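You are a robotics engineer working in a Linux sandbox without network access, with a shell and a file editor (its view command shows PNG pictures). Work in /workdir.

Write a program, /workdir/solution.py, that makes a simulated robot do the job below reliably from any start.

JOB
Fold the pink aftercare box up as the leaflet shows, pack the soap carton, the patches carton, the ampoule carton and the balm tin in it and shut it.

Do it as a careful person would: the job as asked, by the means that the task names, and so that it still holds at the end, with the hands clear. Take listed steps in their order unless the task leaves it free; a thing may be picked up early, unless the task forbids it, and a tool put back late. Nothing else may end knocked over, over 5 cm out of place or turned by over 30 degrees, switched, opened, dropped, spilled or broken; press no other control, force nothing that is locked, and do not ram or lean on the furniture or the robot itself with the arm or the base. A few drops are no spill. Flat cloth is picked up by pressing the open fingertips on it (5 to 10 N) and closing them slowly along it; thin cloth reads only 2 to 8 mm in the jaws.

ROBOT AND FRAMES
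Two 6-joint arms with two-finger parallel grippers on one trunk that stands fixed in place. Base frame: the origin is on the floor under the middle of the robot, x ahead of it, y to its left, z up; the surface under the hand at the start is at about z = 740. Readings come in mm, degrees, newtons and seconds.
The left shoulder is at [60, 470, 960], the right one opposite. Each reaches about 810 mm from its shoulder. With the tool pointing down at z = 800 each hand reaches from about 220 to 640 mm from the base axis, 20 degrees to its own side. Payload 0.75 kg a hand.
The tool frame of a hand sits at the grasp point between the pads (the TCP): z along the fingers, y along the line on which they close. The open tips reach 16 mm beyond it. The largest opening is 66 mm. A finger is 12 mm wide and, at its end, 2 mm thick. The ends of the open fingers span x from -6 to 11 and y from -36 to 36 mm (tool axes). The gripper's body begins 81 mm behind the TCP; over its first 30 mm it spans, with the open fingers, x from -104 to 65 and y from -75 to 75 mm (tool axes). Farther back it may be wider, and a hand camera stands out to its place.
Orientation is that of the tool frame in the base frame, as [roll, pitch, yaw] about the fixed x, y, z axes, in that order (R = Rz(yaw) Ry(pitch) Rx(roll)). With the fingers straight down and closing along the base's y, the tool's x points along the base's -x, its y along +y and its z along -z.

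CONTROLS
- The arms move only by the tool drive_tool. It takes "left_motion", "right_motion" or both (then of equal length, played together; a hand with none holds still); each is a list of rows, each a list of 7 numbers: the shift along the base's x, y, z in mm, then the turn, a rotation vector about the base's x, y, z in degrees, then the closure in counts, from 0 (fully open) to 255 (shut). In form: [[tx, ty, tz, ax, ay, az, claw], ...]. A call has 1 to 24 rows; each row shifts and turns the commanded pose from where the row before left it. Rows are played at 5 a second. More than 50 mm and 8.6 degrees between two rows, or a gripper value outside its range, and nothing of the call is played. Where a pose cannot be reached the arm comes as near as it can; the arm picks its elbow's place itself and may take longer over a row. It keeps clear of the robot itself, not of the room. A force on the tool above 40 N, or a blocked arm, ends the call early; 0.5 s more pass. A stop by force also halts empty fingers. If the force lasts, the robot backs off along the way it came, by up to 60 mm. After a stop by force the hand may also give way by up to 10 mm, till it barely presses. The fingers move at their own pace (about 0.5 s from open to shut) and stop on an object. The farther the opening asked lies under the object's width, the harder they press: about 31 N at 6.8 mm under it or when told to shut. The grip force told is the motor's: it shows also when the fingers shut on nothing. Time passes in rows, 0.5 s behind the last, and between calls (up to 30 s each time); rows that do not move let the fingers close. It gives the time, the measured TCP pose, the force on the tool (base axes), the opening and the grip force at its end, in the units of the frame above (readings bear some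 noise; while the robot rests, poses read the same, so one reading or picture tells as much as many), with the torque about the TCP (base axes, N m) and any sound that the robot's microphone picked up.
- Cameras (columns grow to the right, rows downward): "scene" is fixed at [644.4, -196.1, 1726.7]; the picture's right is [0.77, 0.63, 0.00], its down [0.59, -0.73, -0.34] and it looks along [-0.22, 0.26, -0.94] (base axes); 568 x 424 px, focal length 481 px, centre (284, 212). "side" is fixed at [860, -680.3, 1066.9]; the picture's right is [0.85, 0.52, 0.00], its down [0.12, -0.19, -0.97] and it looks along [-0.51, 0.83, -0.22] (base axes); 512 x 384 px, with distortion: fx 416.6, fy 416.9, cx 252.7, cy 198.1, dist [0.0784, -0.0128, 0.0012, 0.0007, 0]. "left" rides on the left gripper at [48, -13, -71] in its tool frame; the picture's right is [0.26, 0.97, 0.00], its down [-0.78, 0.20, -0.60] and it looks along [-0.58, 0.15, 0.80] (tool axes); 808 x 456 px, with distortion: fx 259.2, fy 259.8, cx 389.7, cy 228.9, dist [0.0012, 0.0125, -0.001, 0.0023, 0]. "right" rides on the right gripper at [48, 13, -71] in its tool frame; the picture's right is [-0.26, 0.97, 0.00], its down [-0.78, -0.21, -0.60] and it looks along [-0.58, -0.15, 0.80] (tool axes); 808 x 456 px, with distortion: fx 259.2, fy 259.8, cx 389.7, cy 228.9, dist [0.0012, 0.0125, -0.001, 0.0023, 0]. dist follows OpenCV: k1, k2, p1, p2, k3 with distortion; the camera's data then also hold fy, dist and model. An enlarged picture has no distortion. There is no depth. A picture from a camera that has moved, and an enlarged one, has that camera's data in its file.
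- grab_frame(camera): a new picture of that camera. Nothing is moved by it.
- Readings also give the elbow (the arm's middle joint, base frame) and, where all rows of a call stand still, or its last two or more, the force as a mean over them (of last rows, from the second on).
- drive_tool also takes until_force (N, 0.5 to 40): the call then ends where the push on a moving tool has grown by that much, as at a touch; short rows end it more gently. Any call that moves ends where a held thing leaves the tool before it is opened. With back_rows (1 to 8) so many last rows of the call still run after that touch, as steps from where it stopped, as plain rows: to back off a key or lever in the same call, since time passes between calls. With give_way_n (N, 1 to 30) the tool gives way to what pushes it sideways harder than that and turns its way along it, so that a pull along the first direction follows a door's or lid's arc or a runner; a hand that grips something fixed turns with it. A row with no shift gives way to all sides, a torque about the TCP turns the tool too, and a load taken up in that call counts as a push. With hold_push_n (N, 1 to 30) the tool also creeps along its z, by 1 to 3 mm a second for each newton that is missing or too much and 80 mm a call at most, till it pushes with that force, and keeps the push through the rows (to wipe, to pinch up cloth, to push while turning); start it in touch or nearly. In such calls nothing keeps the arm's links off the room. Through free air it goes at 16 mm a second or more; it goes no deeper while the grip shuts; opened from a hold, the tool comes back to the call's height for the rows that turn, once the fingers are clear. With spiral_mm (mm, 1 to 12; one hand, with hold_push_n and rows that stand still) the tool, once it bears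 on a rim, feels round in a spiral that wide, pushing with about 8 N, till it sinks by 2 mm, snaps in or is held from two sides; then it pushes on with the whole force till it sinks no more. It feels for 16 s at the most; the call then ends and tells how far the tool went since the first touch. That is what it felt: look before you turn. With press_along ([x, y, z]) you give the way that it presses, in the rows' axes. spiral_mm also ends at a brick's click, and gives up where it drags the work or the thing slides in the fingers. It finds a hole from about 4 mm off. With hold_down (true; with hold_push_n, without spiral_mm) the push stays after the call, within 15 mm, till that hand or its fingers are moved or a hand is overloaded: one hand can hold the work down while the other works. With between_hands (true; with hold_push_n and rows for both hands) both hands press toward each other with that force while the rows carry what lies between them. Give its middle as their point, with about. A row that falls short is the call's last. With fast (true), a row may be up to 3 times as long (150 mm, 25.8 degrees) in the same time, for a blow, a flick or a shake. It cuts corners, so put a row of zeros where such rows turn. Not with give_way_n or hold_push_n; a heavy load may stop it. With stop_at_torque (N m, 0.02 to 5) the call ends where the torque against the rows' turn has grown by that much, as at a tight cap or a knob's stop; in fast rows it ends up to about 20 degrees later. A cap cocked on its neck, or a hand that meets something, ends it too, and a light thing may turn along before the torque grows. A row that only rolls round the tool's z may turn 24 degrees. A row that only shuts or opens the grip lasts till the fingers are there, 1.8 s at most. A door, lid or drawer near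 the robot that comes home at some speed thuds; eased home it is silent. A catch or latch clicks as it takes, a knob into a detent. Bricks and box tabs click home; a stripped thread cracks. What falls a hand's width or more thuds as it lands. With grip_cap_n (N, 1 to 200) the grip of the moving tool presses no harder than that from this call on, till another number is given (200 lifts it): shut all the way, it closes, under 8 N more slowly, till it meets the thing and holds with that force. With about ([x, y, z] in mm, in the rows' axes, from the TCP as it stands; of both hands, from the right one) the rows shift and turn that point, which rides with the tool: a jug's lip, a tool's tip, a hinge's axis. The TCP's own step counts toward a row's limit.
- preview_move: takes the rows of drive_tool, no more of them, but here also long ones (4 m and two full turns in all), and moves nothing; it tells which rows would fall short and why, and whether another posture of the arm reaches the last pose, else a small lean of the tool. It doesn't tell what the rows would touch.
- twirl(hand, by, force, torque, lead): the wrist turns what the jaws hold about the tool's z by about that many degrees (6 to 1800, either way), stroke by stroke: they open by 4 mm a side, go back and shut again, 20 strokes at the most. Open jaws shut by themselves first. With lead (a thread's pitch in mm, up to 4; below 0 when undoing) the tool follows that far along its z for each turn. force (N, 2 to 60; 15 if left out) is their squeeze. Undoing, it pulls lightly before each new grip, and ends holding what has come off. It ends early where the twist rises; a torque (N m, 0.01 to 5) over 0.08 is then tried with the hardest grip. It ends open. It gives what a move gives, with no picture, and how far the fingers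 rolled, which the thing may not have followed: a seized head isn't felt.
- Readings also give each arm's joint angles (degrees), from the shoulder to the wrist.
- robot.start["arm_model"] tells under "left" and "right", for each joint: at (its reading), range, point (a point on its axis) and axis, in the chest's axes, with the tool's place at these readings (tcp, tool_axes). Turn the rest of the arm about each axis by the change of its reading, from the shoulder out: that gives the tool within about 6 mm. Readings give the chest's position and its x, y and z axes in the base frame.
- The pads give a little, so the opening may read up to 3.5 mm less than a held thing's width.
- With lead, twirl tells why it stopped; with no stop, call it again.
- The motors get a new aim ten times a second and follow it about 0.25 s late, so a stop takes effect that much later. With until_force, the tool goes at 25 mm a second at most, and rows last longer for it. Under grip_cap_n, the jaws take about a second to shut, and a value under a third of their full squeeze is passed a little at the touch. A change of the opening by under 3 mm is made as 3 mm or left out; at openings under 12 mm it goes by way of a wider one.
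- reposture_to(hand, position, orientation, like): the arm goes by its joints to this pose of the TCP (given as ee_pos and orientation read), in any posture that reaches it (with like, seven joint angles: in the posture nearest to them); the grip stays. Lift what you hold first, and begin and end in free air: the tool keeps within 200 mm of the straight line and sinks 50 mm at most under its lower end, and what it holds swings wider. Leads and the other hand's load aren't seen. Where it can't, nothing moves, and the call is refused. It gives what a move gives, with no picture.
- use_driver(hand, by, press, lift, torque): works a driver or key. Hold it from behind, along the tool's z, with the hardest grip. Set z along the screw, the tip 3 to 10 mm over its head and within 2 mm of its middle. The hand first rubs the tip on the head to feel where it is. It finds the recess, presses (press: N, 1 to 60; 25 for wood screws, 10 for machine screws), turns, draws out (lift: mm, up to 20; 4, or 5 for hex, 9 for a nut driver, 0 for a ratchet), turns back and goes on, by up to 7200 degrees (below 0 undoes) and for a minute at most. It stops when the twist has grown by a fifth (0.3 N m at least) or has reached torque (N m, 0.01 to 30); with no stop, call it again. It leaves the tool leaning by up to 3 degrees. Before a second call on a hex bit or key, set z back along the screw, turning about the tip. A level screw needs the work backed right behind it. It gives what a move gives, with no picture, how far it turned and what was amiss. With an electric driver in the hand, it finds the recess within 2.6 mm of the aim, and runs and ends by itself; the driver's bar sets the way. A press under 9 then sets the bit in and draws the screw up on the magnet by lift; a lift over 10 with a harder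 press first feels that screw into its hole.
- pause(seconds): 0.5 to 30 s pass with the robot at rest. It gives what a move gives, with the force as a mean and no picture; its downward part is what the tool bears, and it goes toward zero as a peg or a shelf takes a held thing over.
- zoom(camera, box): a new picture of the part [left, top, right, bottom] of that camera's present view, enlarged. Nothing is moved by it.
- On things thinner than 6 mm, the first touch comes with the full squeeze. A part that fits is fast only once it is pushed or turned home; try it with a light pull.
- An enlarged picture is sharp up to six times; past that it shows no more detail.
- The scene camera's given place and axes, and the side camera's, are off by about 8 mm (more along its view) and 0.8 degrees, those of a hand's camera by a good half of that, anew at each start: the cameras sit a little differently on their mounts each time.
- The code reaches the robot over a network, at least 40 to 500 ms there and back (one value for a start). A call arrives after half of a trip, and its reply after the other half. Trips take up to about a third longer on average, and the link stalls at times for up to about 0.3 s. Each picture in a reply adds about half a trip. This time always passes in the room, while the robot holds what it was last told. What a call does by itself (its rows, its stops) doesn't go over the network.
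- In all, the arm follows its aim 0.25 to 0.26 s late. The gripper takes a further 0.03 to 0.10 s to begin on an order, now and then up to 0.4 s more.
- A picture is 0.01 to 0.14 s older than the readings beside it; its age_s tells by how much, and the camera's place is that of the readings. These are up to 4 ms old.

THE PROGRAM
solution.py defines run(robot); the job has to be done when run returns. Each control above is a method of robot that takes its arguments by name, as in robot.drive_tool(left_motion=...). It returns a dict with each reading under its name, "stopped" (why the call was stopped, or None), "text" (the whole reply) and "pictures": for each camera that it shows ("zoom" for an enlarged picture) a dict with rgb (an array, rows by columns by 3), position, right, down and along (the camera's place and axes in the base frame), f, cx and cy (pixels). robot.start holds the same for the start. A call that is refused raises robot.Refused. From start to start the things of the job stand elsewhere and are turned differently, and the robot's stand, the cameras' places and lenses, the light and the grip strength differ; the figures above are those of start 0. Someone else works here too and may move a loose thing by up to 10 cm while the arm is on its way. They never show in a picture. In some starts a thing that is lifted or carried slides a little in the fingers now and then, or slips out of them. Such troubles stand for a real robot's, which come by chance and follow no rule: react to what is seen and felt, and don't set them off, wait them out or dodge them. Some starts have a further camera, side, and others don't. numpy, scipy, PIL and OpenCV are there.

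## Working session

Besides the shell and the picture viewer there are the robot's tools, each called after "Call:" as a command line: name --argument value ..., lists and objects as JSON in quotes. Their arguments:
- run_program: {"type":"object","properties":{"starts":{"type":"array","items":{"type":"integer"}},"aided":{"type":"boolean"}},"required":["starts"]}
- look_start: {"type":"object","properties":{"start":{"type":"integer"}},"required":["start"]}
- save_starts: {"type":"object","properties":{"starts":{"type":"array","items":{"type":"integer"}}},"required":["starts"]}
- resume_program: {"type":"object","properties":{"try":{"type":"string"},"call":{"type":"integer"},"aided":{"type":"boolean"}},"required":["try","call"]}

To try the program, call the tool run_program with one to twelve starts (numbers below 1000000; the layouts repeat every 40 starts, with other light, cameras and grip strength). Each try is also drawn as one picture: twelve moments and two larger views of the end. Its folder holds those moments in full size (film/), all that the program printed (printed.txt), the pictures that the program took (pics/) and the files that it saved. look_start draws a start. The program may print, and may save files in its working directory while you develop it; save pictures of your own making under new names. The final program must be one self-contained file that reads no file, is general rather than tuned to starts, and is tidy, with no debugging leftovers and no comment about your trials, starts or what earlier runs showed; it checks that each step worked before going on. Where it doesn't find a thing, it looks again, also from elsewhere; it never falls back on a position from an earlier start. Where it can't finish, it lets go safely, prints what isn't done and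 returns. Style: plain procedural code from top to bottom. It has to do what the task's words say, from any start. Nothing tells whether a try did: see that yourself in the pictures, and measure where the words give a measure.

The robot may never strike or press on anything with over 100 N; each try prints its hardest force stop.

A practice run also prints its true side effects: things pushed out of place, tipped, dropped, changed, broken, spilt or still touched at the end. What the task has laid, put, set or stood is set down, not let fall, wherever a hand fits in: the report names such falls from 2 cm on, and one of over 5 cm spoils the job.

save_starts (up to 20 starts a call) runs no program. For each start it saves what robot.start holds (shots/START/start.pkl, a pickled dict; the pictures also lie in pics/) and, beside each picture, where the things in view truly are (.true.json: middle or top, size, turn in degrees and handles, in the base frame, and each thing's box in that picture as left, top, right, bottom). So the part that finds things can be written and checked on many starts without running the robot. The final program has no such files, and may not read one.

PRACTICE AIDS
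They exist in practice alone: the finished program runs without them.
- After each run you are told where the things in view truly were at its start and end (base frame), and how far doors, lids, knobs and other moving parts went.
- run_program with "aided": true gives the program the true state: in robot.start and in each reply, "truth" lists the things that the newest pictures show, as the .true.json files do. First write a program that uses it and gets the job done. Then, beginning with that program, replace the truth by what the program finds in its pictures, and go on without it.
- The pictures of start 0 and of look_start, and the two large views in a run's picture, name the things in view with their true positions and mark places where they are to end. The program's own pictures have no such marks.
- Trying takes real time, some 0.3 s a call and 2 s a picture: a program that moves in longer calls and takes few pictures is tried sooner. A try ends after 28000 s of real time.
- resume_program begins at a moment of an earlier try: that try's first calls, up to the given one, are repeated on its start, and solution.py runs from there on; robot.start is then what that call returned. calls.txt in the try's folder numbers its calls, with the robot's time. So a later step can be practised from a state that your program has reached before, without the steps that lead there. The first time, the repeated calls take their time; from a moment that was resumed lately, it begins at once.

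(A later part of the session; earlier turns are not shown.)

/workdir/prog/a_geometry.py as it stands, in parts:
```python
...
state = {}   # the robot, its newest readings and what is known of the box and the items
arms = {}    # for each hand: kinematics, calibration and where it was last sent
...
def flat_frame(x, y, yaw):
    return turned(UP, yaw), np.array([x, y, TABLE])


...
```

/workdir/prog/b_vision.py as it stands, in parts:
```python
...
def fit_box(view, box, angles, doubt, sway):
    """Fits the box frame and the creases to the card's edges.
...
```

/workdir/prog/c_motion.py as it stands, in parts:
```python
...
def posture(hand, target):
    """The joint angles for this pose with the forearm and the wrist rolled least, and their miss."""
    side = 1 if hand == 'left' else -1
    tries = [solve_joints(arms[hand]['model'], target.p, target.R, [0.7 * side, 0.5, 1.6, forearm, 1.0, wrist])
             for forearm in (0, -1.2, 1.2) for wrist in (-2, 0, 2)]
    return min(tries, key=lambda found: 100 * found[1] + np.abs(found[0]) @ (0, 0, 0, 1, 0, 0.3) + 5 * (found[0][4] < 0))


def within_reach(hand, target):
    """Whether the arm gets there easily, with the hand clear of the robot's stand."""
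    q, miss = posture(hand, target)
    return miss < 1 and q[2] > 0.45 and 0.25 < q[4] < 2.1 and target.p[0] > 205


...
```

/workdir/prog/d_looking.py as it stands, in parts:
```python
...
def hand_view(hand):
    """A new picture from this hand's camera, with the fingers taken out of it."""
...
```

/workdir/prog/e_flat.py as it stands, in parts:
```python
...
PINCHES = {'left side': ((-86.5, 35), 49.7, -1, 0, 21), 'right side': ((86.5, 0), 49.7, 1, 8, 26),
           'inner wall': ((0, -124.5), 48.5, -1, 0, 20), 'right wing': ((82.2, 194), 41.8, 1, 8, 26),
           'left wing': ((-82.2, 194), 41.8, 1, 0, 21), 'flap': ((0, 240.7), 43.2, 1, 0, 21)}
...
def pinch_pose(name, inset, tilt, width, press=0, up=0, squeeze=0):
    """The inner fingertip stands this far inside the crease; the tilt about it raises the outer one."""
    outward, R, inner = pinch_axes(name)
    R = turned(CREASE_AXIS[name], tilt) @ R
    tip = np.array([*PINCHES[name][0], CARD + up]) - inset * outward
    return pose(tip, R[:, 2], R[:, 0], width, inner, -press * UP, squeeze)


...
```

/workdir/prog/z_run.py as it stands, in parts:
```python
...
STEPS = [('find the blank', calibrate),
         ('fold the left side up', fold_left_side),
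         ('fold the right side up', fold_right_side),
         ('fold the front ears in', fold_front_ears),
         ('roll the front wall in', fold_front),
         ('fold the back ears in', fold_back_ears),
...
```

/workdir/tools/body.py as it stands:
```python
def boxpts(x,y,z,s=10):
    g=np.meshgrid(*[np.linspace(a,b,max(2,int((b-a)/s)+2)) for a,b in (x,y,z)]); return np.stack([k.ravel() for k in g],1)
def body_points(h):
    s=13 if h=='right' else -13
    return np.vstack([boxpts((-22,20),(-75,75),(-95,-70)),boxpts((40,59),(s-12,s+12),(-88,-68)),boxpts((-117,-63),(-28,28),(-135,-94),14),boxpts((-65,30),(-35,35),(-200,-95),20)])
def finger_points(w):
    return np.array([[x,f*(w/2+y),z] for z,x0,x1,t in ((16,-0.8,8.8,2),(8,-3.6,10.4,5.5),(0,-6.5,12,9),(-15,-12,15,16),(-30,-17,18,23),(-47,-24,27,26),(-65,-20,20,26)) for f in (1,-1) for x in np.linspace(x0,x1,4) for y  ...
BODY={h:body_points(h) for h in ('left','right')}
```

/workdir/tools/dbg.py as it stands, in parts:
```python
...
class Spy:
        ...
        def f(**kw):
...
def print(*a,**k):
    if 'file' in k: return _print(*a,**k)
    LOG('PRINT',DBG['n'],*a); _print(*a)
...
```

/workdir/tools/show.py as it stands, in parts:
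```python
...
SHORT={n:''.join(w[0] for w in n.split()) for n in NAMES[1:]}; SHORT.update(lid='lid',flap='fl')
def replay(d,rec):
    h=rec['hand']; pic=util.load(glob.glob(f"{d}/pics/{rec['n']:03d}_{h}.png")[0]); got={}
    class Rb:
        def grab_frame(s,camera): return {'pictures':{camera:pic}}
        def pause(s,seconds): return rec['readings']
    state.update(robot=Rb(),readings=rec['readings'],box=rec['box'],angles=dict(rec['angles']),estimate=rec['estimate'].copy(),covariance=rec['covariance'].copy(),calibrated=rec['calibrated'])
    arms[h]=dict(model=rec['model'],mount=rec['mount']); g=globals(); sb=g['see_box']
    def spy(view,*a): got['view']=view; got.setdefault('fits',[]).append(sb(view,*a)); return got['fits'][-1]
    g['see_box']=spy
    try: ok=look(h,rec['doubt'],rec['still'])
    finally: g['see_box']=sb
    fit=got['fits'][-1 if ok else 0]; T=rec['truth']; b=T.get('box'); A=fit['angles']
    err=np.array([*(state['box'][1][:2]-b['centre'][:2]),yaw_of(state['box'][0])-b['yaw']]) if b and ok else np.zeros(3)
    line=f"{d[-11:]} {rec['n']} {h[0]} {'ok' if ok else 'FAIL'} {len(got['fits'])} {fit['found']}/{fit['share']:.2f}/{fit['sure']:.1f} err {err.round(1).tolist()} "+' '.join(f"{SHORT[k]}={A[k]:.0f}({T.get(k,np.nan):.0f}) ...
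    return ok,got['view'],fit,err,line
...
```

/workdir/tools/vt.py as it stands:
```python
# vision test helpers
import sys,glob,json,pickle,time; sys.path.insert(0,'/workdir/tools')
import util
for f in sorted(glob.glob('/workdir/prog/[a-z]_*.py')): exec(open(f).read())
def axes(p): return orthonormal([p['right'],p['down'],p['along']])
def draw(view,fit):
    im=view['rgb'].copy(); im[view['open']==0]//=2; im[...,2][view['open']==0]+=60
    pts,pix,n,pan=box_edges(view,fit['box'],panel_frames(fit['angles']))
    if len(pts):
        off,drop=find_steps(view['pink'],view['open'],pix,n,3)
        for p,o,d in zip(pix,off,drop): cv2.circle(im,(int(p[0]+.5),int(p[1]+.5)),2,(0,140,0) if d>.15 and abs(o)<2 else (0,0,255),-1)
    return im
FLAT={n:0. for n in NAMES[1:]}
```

View /tmp/a.png

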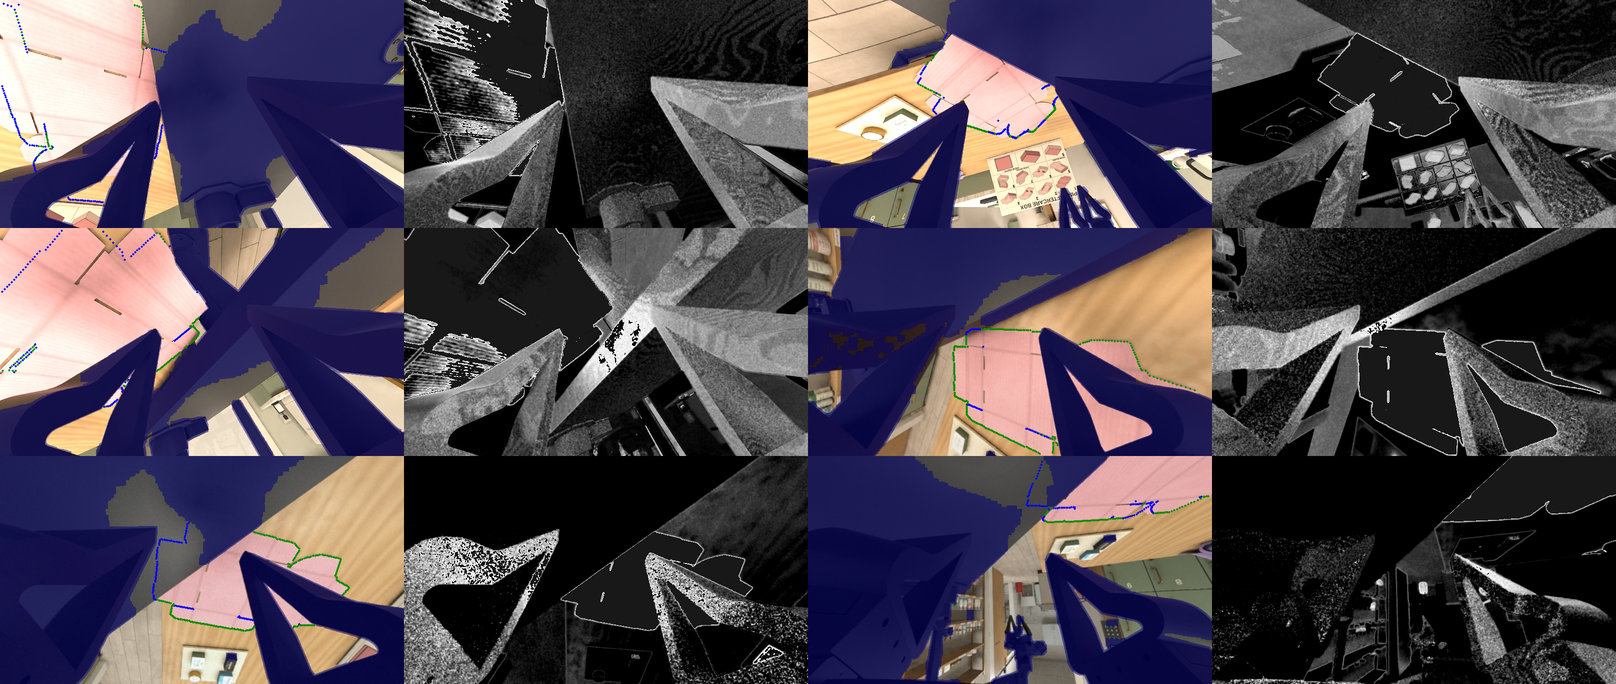

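```bash
cd /workdir && ls runs/056_start5/pics | grep png | wc -l; ls runs/056_start5/pics | grep png | tr '\n' ' ' | cut -c1-900; echo; ls runs/056_start5/pics | tail -4; du -sh runs; df -h /workdir | tail -1
```

```text
135
000_left.png 000_right.png 000_scene.png 000_side.png 006_left.png 008_left.png 013_left.png 018_left.png 024_left.png 029_left.png 036_right.png 038_right.png 043_right.png 048_right.png 053_right.png 058_left.png 069_left.png 074_left.png 084_zoom.png 090_left.png 101_zoom.png 107_left.png 118_zoom.png 125_left.png 134_left.png 139_left.png 148_zoom.png 154_left.png 157_left.png 166_zoom.png 172_left.png 181_zoom.png 187_left.png 197_zoom.png 202_left.png 212_zoom.png 218_left.png 226_zoom.png 231_left.png 235_left.png 244_left.png 249_left.png 254_right.png 259_zoom.png 263_right.png 266_right.png 270_zoom.png 275_right.png 281_left.png 290_zoom.png 295_left.png 298_left.png 304_right.png 310_zoom.png 314_right.png 319_zoom.png 332_zoom.png 339_right.png 343_right.png 352_left.png 356_zoom.png 360_left.png 363_left.png 368_zoom.png 372_left.png 379_left.png 388_zoom.png 393_left.png 4

727_left.json
727_left.png
730_left.json
730_left.png
1.5G	runs
/dev/vda        252G  3.2G   78G   4% /
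```

```bash
cd /workdir && python - <<'E'
p='tools/show.py'; s=open(p).read()
s=s.replace("""def replay(d,rec):""","""def picfile(d,n):
    calls=[int(l.split()[0]) for l in open(d+'/calls.txt') if l.split()[-1] in('grab_frame','zoom')]
    files=sorted((f for f in glob.glob(d+'/pics/*.png') if '/000_' not in f),key=lambda f:int(f.split('/')[-1].split('_')[0]))
    return files[calls.index(n)-len(calls)]
def replay(d,rec):""").replace("""glob.glob(f"{d}/pics/{rec['n']:03d}_{h}.png")[0]""","picfile(d,rec['n'])")
open(p,'w').write(s)
E
rm /tmp/a.png; python tools/show.py 056_start5 461 521 272 056_start3 243
```

```text
/056_start5 461 l ok 1 80/0.84/2.3 err [-3.8, 2.7, -1.1] fl=4(25)~3.1
/056_start5 521 l FAIL 2 87/0.40/1.7 err [0.0, 0.0, 0.0] iw=95(104)~2.0 bw=-3(-0)~3.2 lid=8(nan)~4.2 fl=97(nan)~2.4
/056_start5 272 r ok 1 118/0.70/1.3 err [0.9, 2.4, -0.4] fw=52(44)~1.1 iw=21(20)~2.5
/056_start3 243 l ok 1 74/0.88/1.0 err [11.4, 12.1, 1.7] iw=18(0)~5.7
```

View /tmp/a.png

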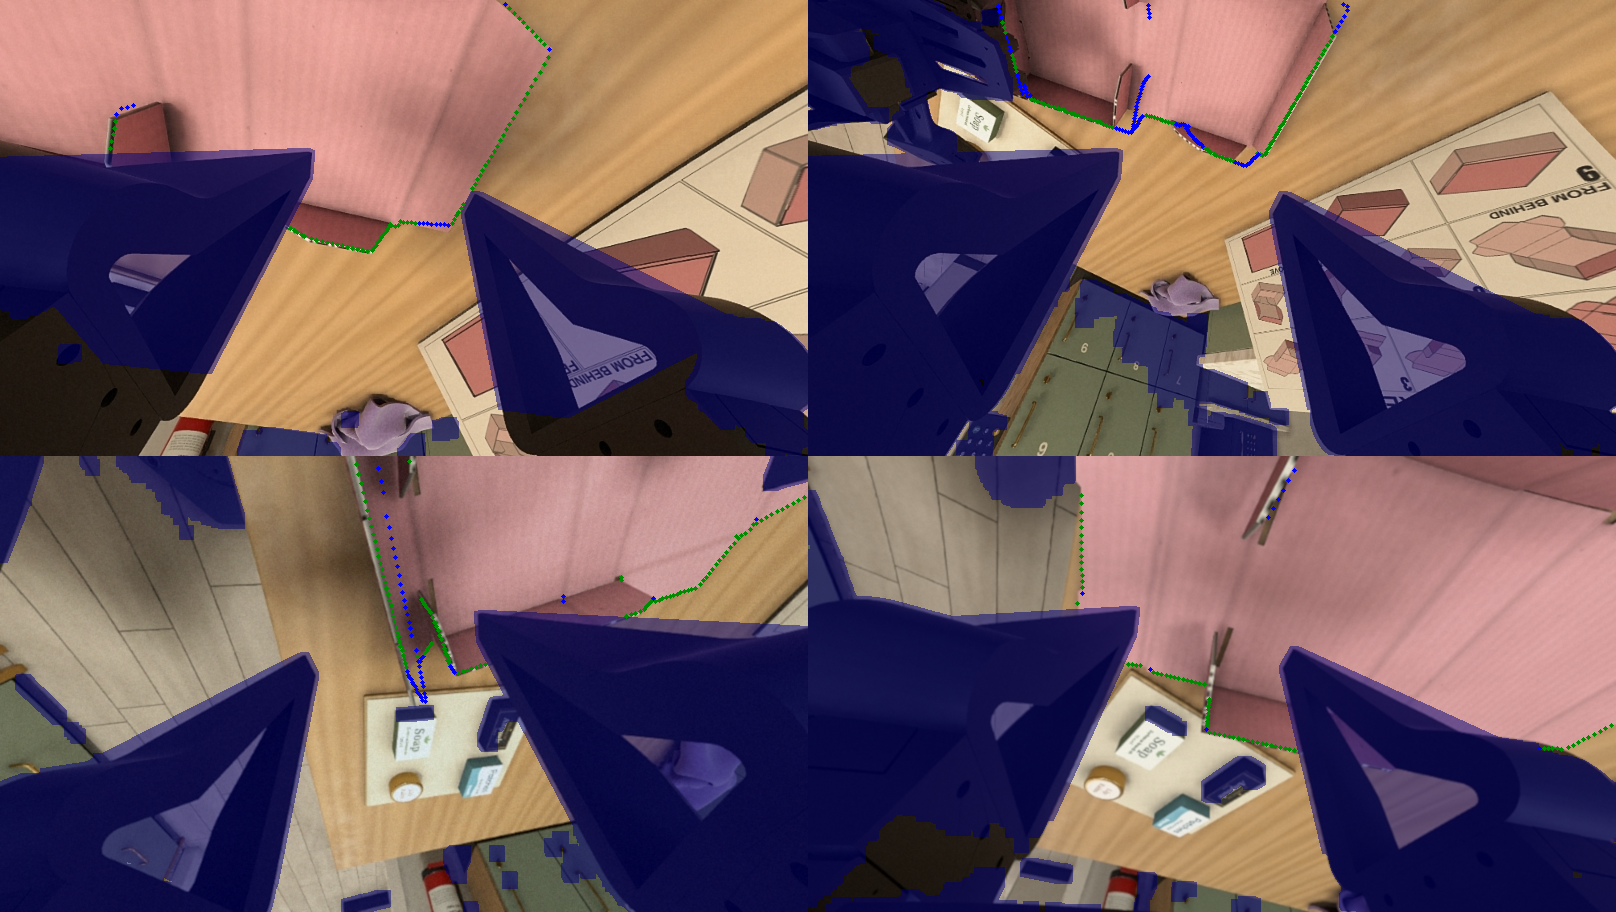

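```bash
cd /workdir && cp tools/dry_extra.py tools/dry_extra.keep && cat > tools/dry_extra.py <<'E'
def spreads(hand,target,doubt,spot):
    arms[hand]['aim']=target; q,miss=posture(hand,target); arms[hand]['q']=q
    if not within_reach(hand,target): return None
    v=hand_view(hand); A=state['angles']; fit=fit_box(v,state['box'],A,{n:2.0 if abs(A[n])>3 else 0.7 for n in A}|dict.fromkeys(doubt,6.0),(3.,1.))
    if not fit['found']: return None
    G=np.c_[np.eye(3),np.radians(np.cross(np.eye(3),spot)).T]; return np.r_[fit['found'],np.sqrt(np.diag(G@fit['covariance']@G.T)),max(fit['spread'][n] for n in doubt)]
def t():
    for name,place in (('left side',(372,165,-32)),('right side',(372,165,-32)),('inner wall',(369,99,-31)),('right wing',(364,106,-18)),('left wing',(364,106,-18)),('flap',(364,106,-18))):
      state['box']=flat_frame(*place)
      if name=='inner wall': state['angles'].update({'left front ear':80,'right front ear':80})
      if name=='right wing': state['angles'].update({'front wall':90,'wall top':85,'inner wall':95,'left back ear':80,'right back ear':80})
      res=[]
      for w,up,back,inset in [(66,90,0,75)]+[(0,u,b,i) for u in (110,170) for b in (20,70) for i in (-30,30,90)]:
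        P=pinch_pose(name,inset,0,w,up=up); P=P._replace(p=P.p+back*P.R[:,0]); o=[]
        for a in (0,25,50,85) if name!='inner wall' else (0,15,30):
            state['angles'][name]=a; o.append(spreads('left',P,[name],np.array([*PINCHES[name][0],0])))
        if all(x is not None for x in o): o=np.array(o); res.append(f"{w}/{up}/{back}/{inset}:{o[:,0].min():.0f} {o[:,1:].max(0).round(1).tolist()}".replace(', ',','))
      print(name,' '.join(res))
STEPS[1:]=[('t',t)]
E
python tools/dry.py
```

```text
left side 66/90/0/75:178 [0.5,0.5,0.9,2.5] 0/110/20/-30:147 [0.6,0.4,1.6,5.8] 0/110/20/30:123 [1.4,1.0,2.0,5.6] 0/110/20/90:117 [1.0,0.8,2.4,3.6] 0/110/70/-30:152 [0.5,0.4,1.7,4.5] 0/110/70/30:142 [0.5,0.5,1.7,3.8] 0/110/70/90:138 [0.5,0.4,1.4,2.8] 0/170/20/-30:117 [1.2,0.7,2.1,6.0] 0/170/20/30:140 [1.3,0.9,2.4,5.1] 0/170/20/90:117 [1.2,0.8,2.4,4.3] 0/170/70/-30:139 [0.8,0.6,2.0,6.0] 0/170/70/30:154 [0.7,0.5,2.0,3.7] 0/170/70/90:134 [0.7,0.5,2.1,4.9]
right side 66/90/0/75:115 [0.7,1.7,1.5,2.8] 0/110/20/-30:91 [2.0,2.8,2.3,6.0] 0/110/20/30:109 [1.1,1.4,2.0,5.0] 0/110/20/90:74 [1.1,0.9,1.5,3.2] 0/110/70/-30:129 [0.4,0.4,2.0,6.0] 0/110/70/30:147 [0.4,0.4,1.3,4.3] 0/110/70/90:104 [0.8,0.3,1.2,3.8] 0/170/20/-30:111 [1.6,2.2,2.6,6.0] 0/170/20/30:98 [1.2,1.0,2.2,3.9] 0/170/20/90:90 [1.1,0.9,1.8,4.3] 0/170/70/-30:144 [0.5,0.5,2.4,6.0] 0/170/70/30:130 [0.7,0.6,1.9,3.7] 0/170/70/90:117 [0.9,0.5,1.4,5.6]
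inner wall 66/90/0/75:119 [1.0,0.4,1.3,4.2] 0/110/20/-30:185 [0.3,1.0,1.7,5.3] 0/110/20/30:175 [0.5,0.5,1.8,4.8] 0/110/20/90:204 [0.6,0.5,1.2,2.6] 0/110/70/-30:184 [0.4,1.0,1.5,4.1] 0/110/70/30:218 [0.3,0.4,1.3,3.9] 0/110/70/90:181 [0.3,0.7,1.7,3.0] 0/170/20/-30:287 [0.3,0.9,1.8,5.5] 0/170/20/30:271 [0.4,0.4,1.4,3.5] 0/170/20/90:232 [0.8,0.6,1.4,3.0] 0/170/70/-30:242 [0.4,1.2,2.2,4.9] 0/170/70/30:251 [0.3,0.6,1.7,4.6] 0/170/70/90:235 [0.3,0.6,1.7,3.3]
right wing 66/90/0/75:262 [0.3,0.3,0.9,4.5] 0/110/20/-30:227 [0.3,0.6,1.2,6.0] 0/110/20/30:252 [0.3,0.3,0.9,4.3] 0/110/20/90:158 [0.3,0.3,2.1,3.7] 0/110/70/-30:333 [0.4,0.3,1.0,6.0] 0/110/70/30:381 [0.3,0.3,0.9,6.0] 0/110/70/90:250 [0.3,0.3,1.7,3.6] 0/170/20/-30:241 [0.4,0.5,1.9,6.0] 0/170/20/30:244 [0.3,0.4,1.6,3.9] 0/170/20/90:168 [0.4,0.4,2.2,5.1] 0/170/70/-30:265 [0.5,0.4,1.9,6.0] 0/170/70/30:221 [0.4,0.4,1.7,4.3] 0/170/70/90:150 [0.4,0.5,2.2,4.7]
left wing 66/90/0/75:109 [0.5,0.5,1.8,3.9] 0/110/20/-30:98 [0.4,1.2,2.5,6.0] 0/110/20/30:92 [0.5,0.6,2.5,3.6] 0/110/20/90:103 [0.5,0.4,1.8,3.4] 0/110/70/-30:106 [0.5,0.8,2.6,6.0] 0/110/70/30:108 [0.4,0.3,1.9,3.5] 0/110/70/90:88 [0.5,0.5,1.5,4.1] 0/170/20/-30:123 [0.4,0.8,2.4,6.0] 0/170/20/30:122 [0.4,0.7,2.2,3.7] 0/170/20/90:126 [0.4,0.5,1.8,4.4] 0/170/70/-30:122 [0.5,0.8,2.6,6.0] 0/170/70/30:125 [0.4,0.4,2.2,3.7] 0/170/70/90:125 [0.4,0.4,1.7,4.2]
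flap 66/90/0/75:93 [0.3,0.6,1.9,2.8] 0/110/20/-30:111 [1.5,1.2,2.1,6.0] 0/110/20/30:126 [0.4,0.5,1.3,5.8] 0/110/20/90:134 [0.3,0.5,1.3,4.6] 0/110/70/-30:127 [0.5,0.6,1.6,6.0] 0/110/70/30:144 [0.5,0.5,1.1,3.8] 0/110/70/90:132 [0.4,0.6,1.5,3.9] 0/170/20/-30:158 [1.3,0.6,2.2,6.0] 0/170/20/30:170 [0.4,0.5,1.4,4.8] 0/170/20/90:203 [0.4,0.4,1.4,4.1] 0/170/70/-30:181 [0.4,0.7,1.4,6.0] 0/170/70/30:210 [0.4,0.5,1.3,4.0] 0/170/70/90:206 [0.4,0.6,1.9,4.7]
calls 42
```

```bash
cd /workdir; ls; ls prog tools; wc -l prog/*
```

```text
exp
log.txt
pics
prog
runs
shots
solution.py
src
src_exp
start0
tools
prog:
a_geometry.py
b_vision.py
c_motion.py
d_looking.py
e_flat.py
f_front.py
g_back.py
h_pack.py
z_run.py

tools:
body.py
build.py
clear.py
dbg.py
dry.py
dry_extra.keep
dry_extra.py
fingerfit.py
last.py
mk.py
show.py
util.py
vt.py
  264 prog/a_geometry.py
  218 prog/b_vision.py
  230 prog/c_motion.py
  175 prog/d_looking.py
  209 prog/e_flat.py
  194 prog/f_front.py
  126 prog/g_back.py
    5 prog/h_pack.py
   49 prog/z_run.py
 1470 total
```

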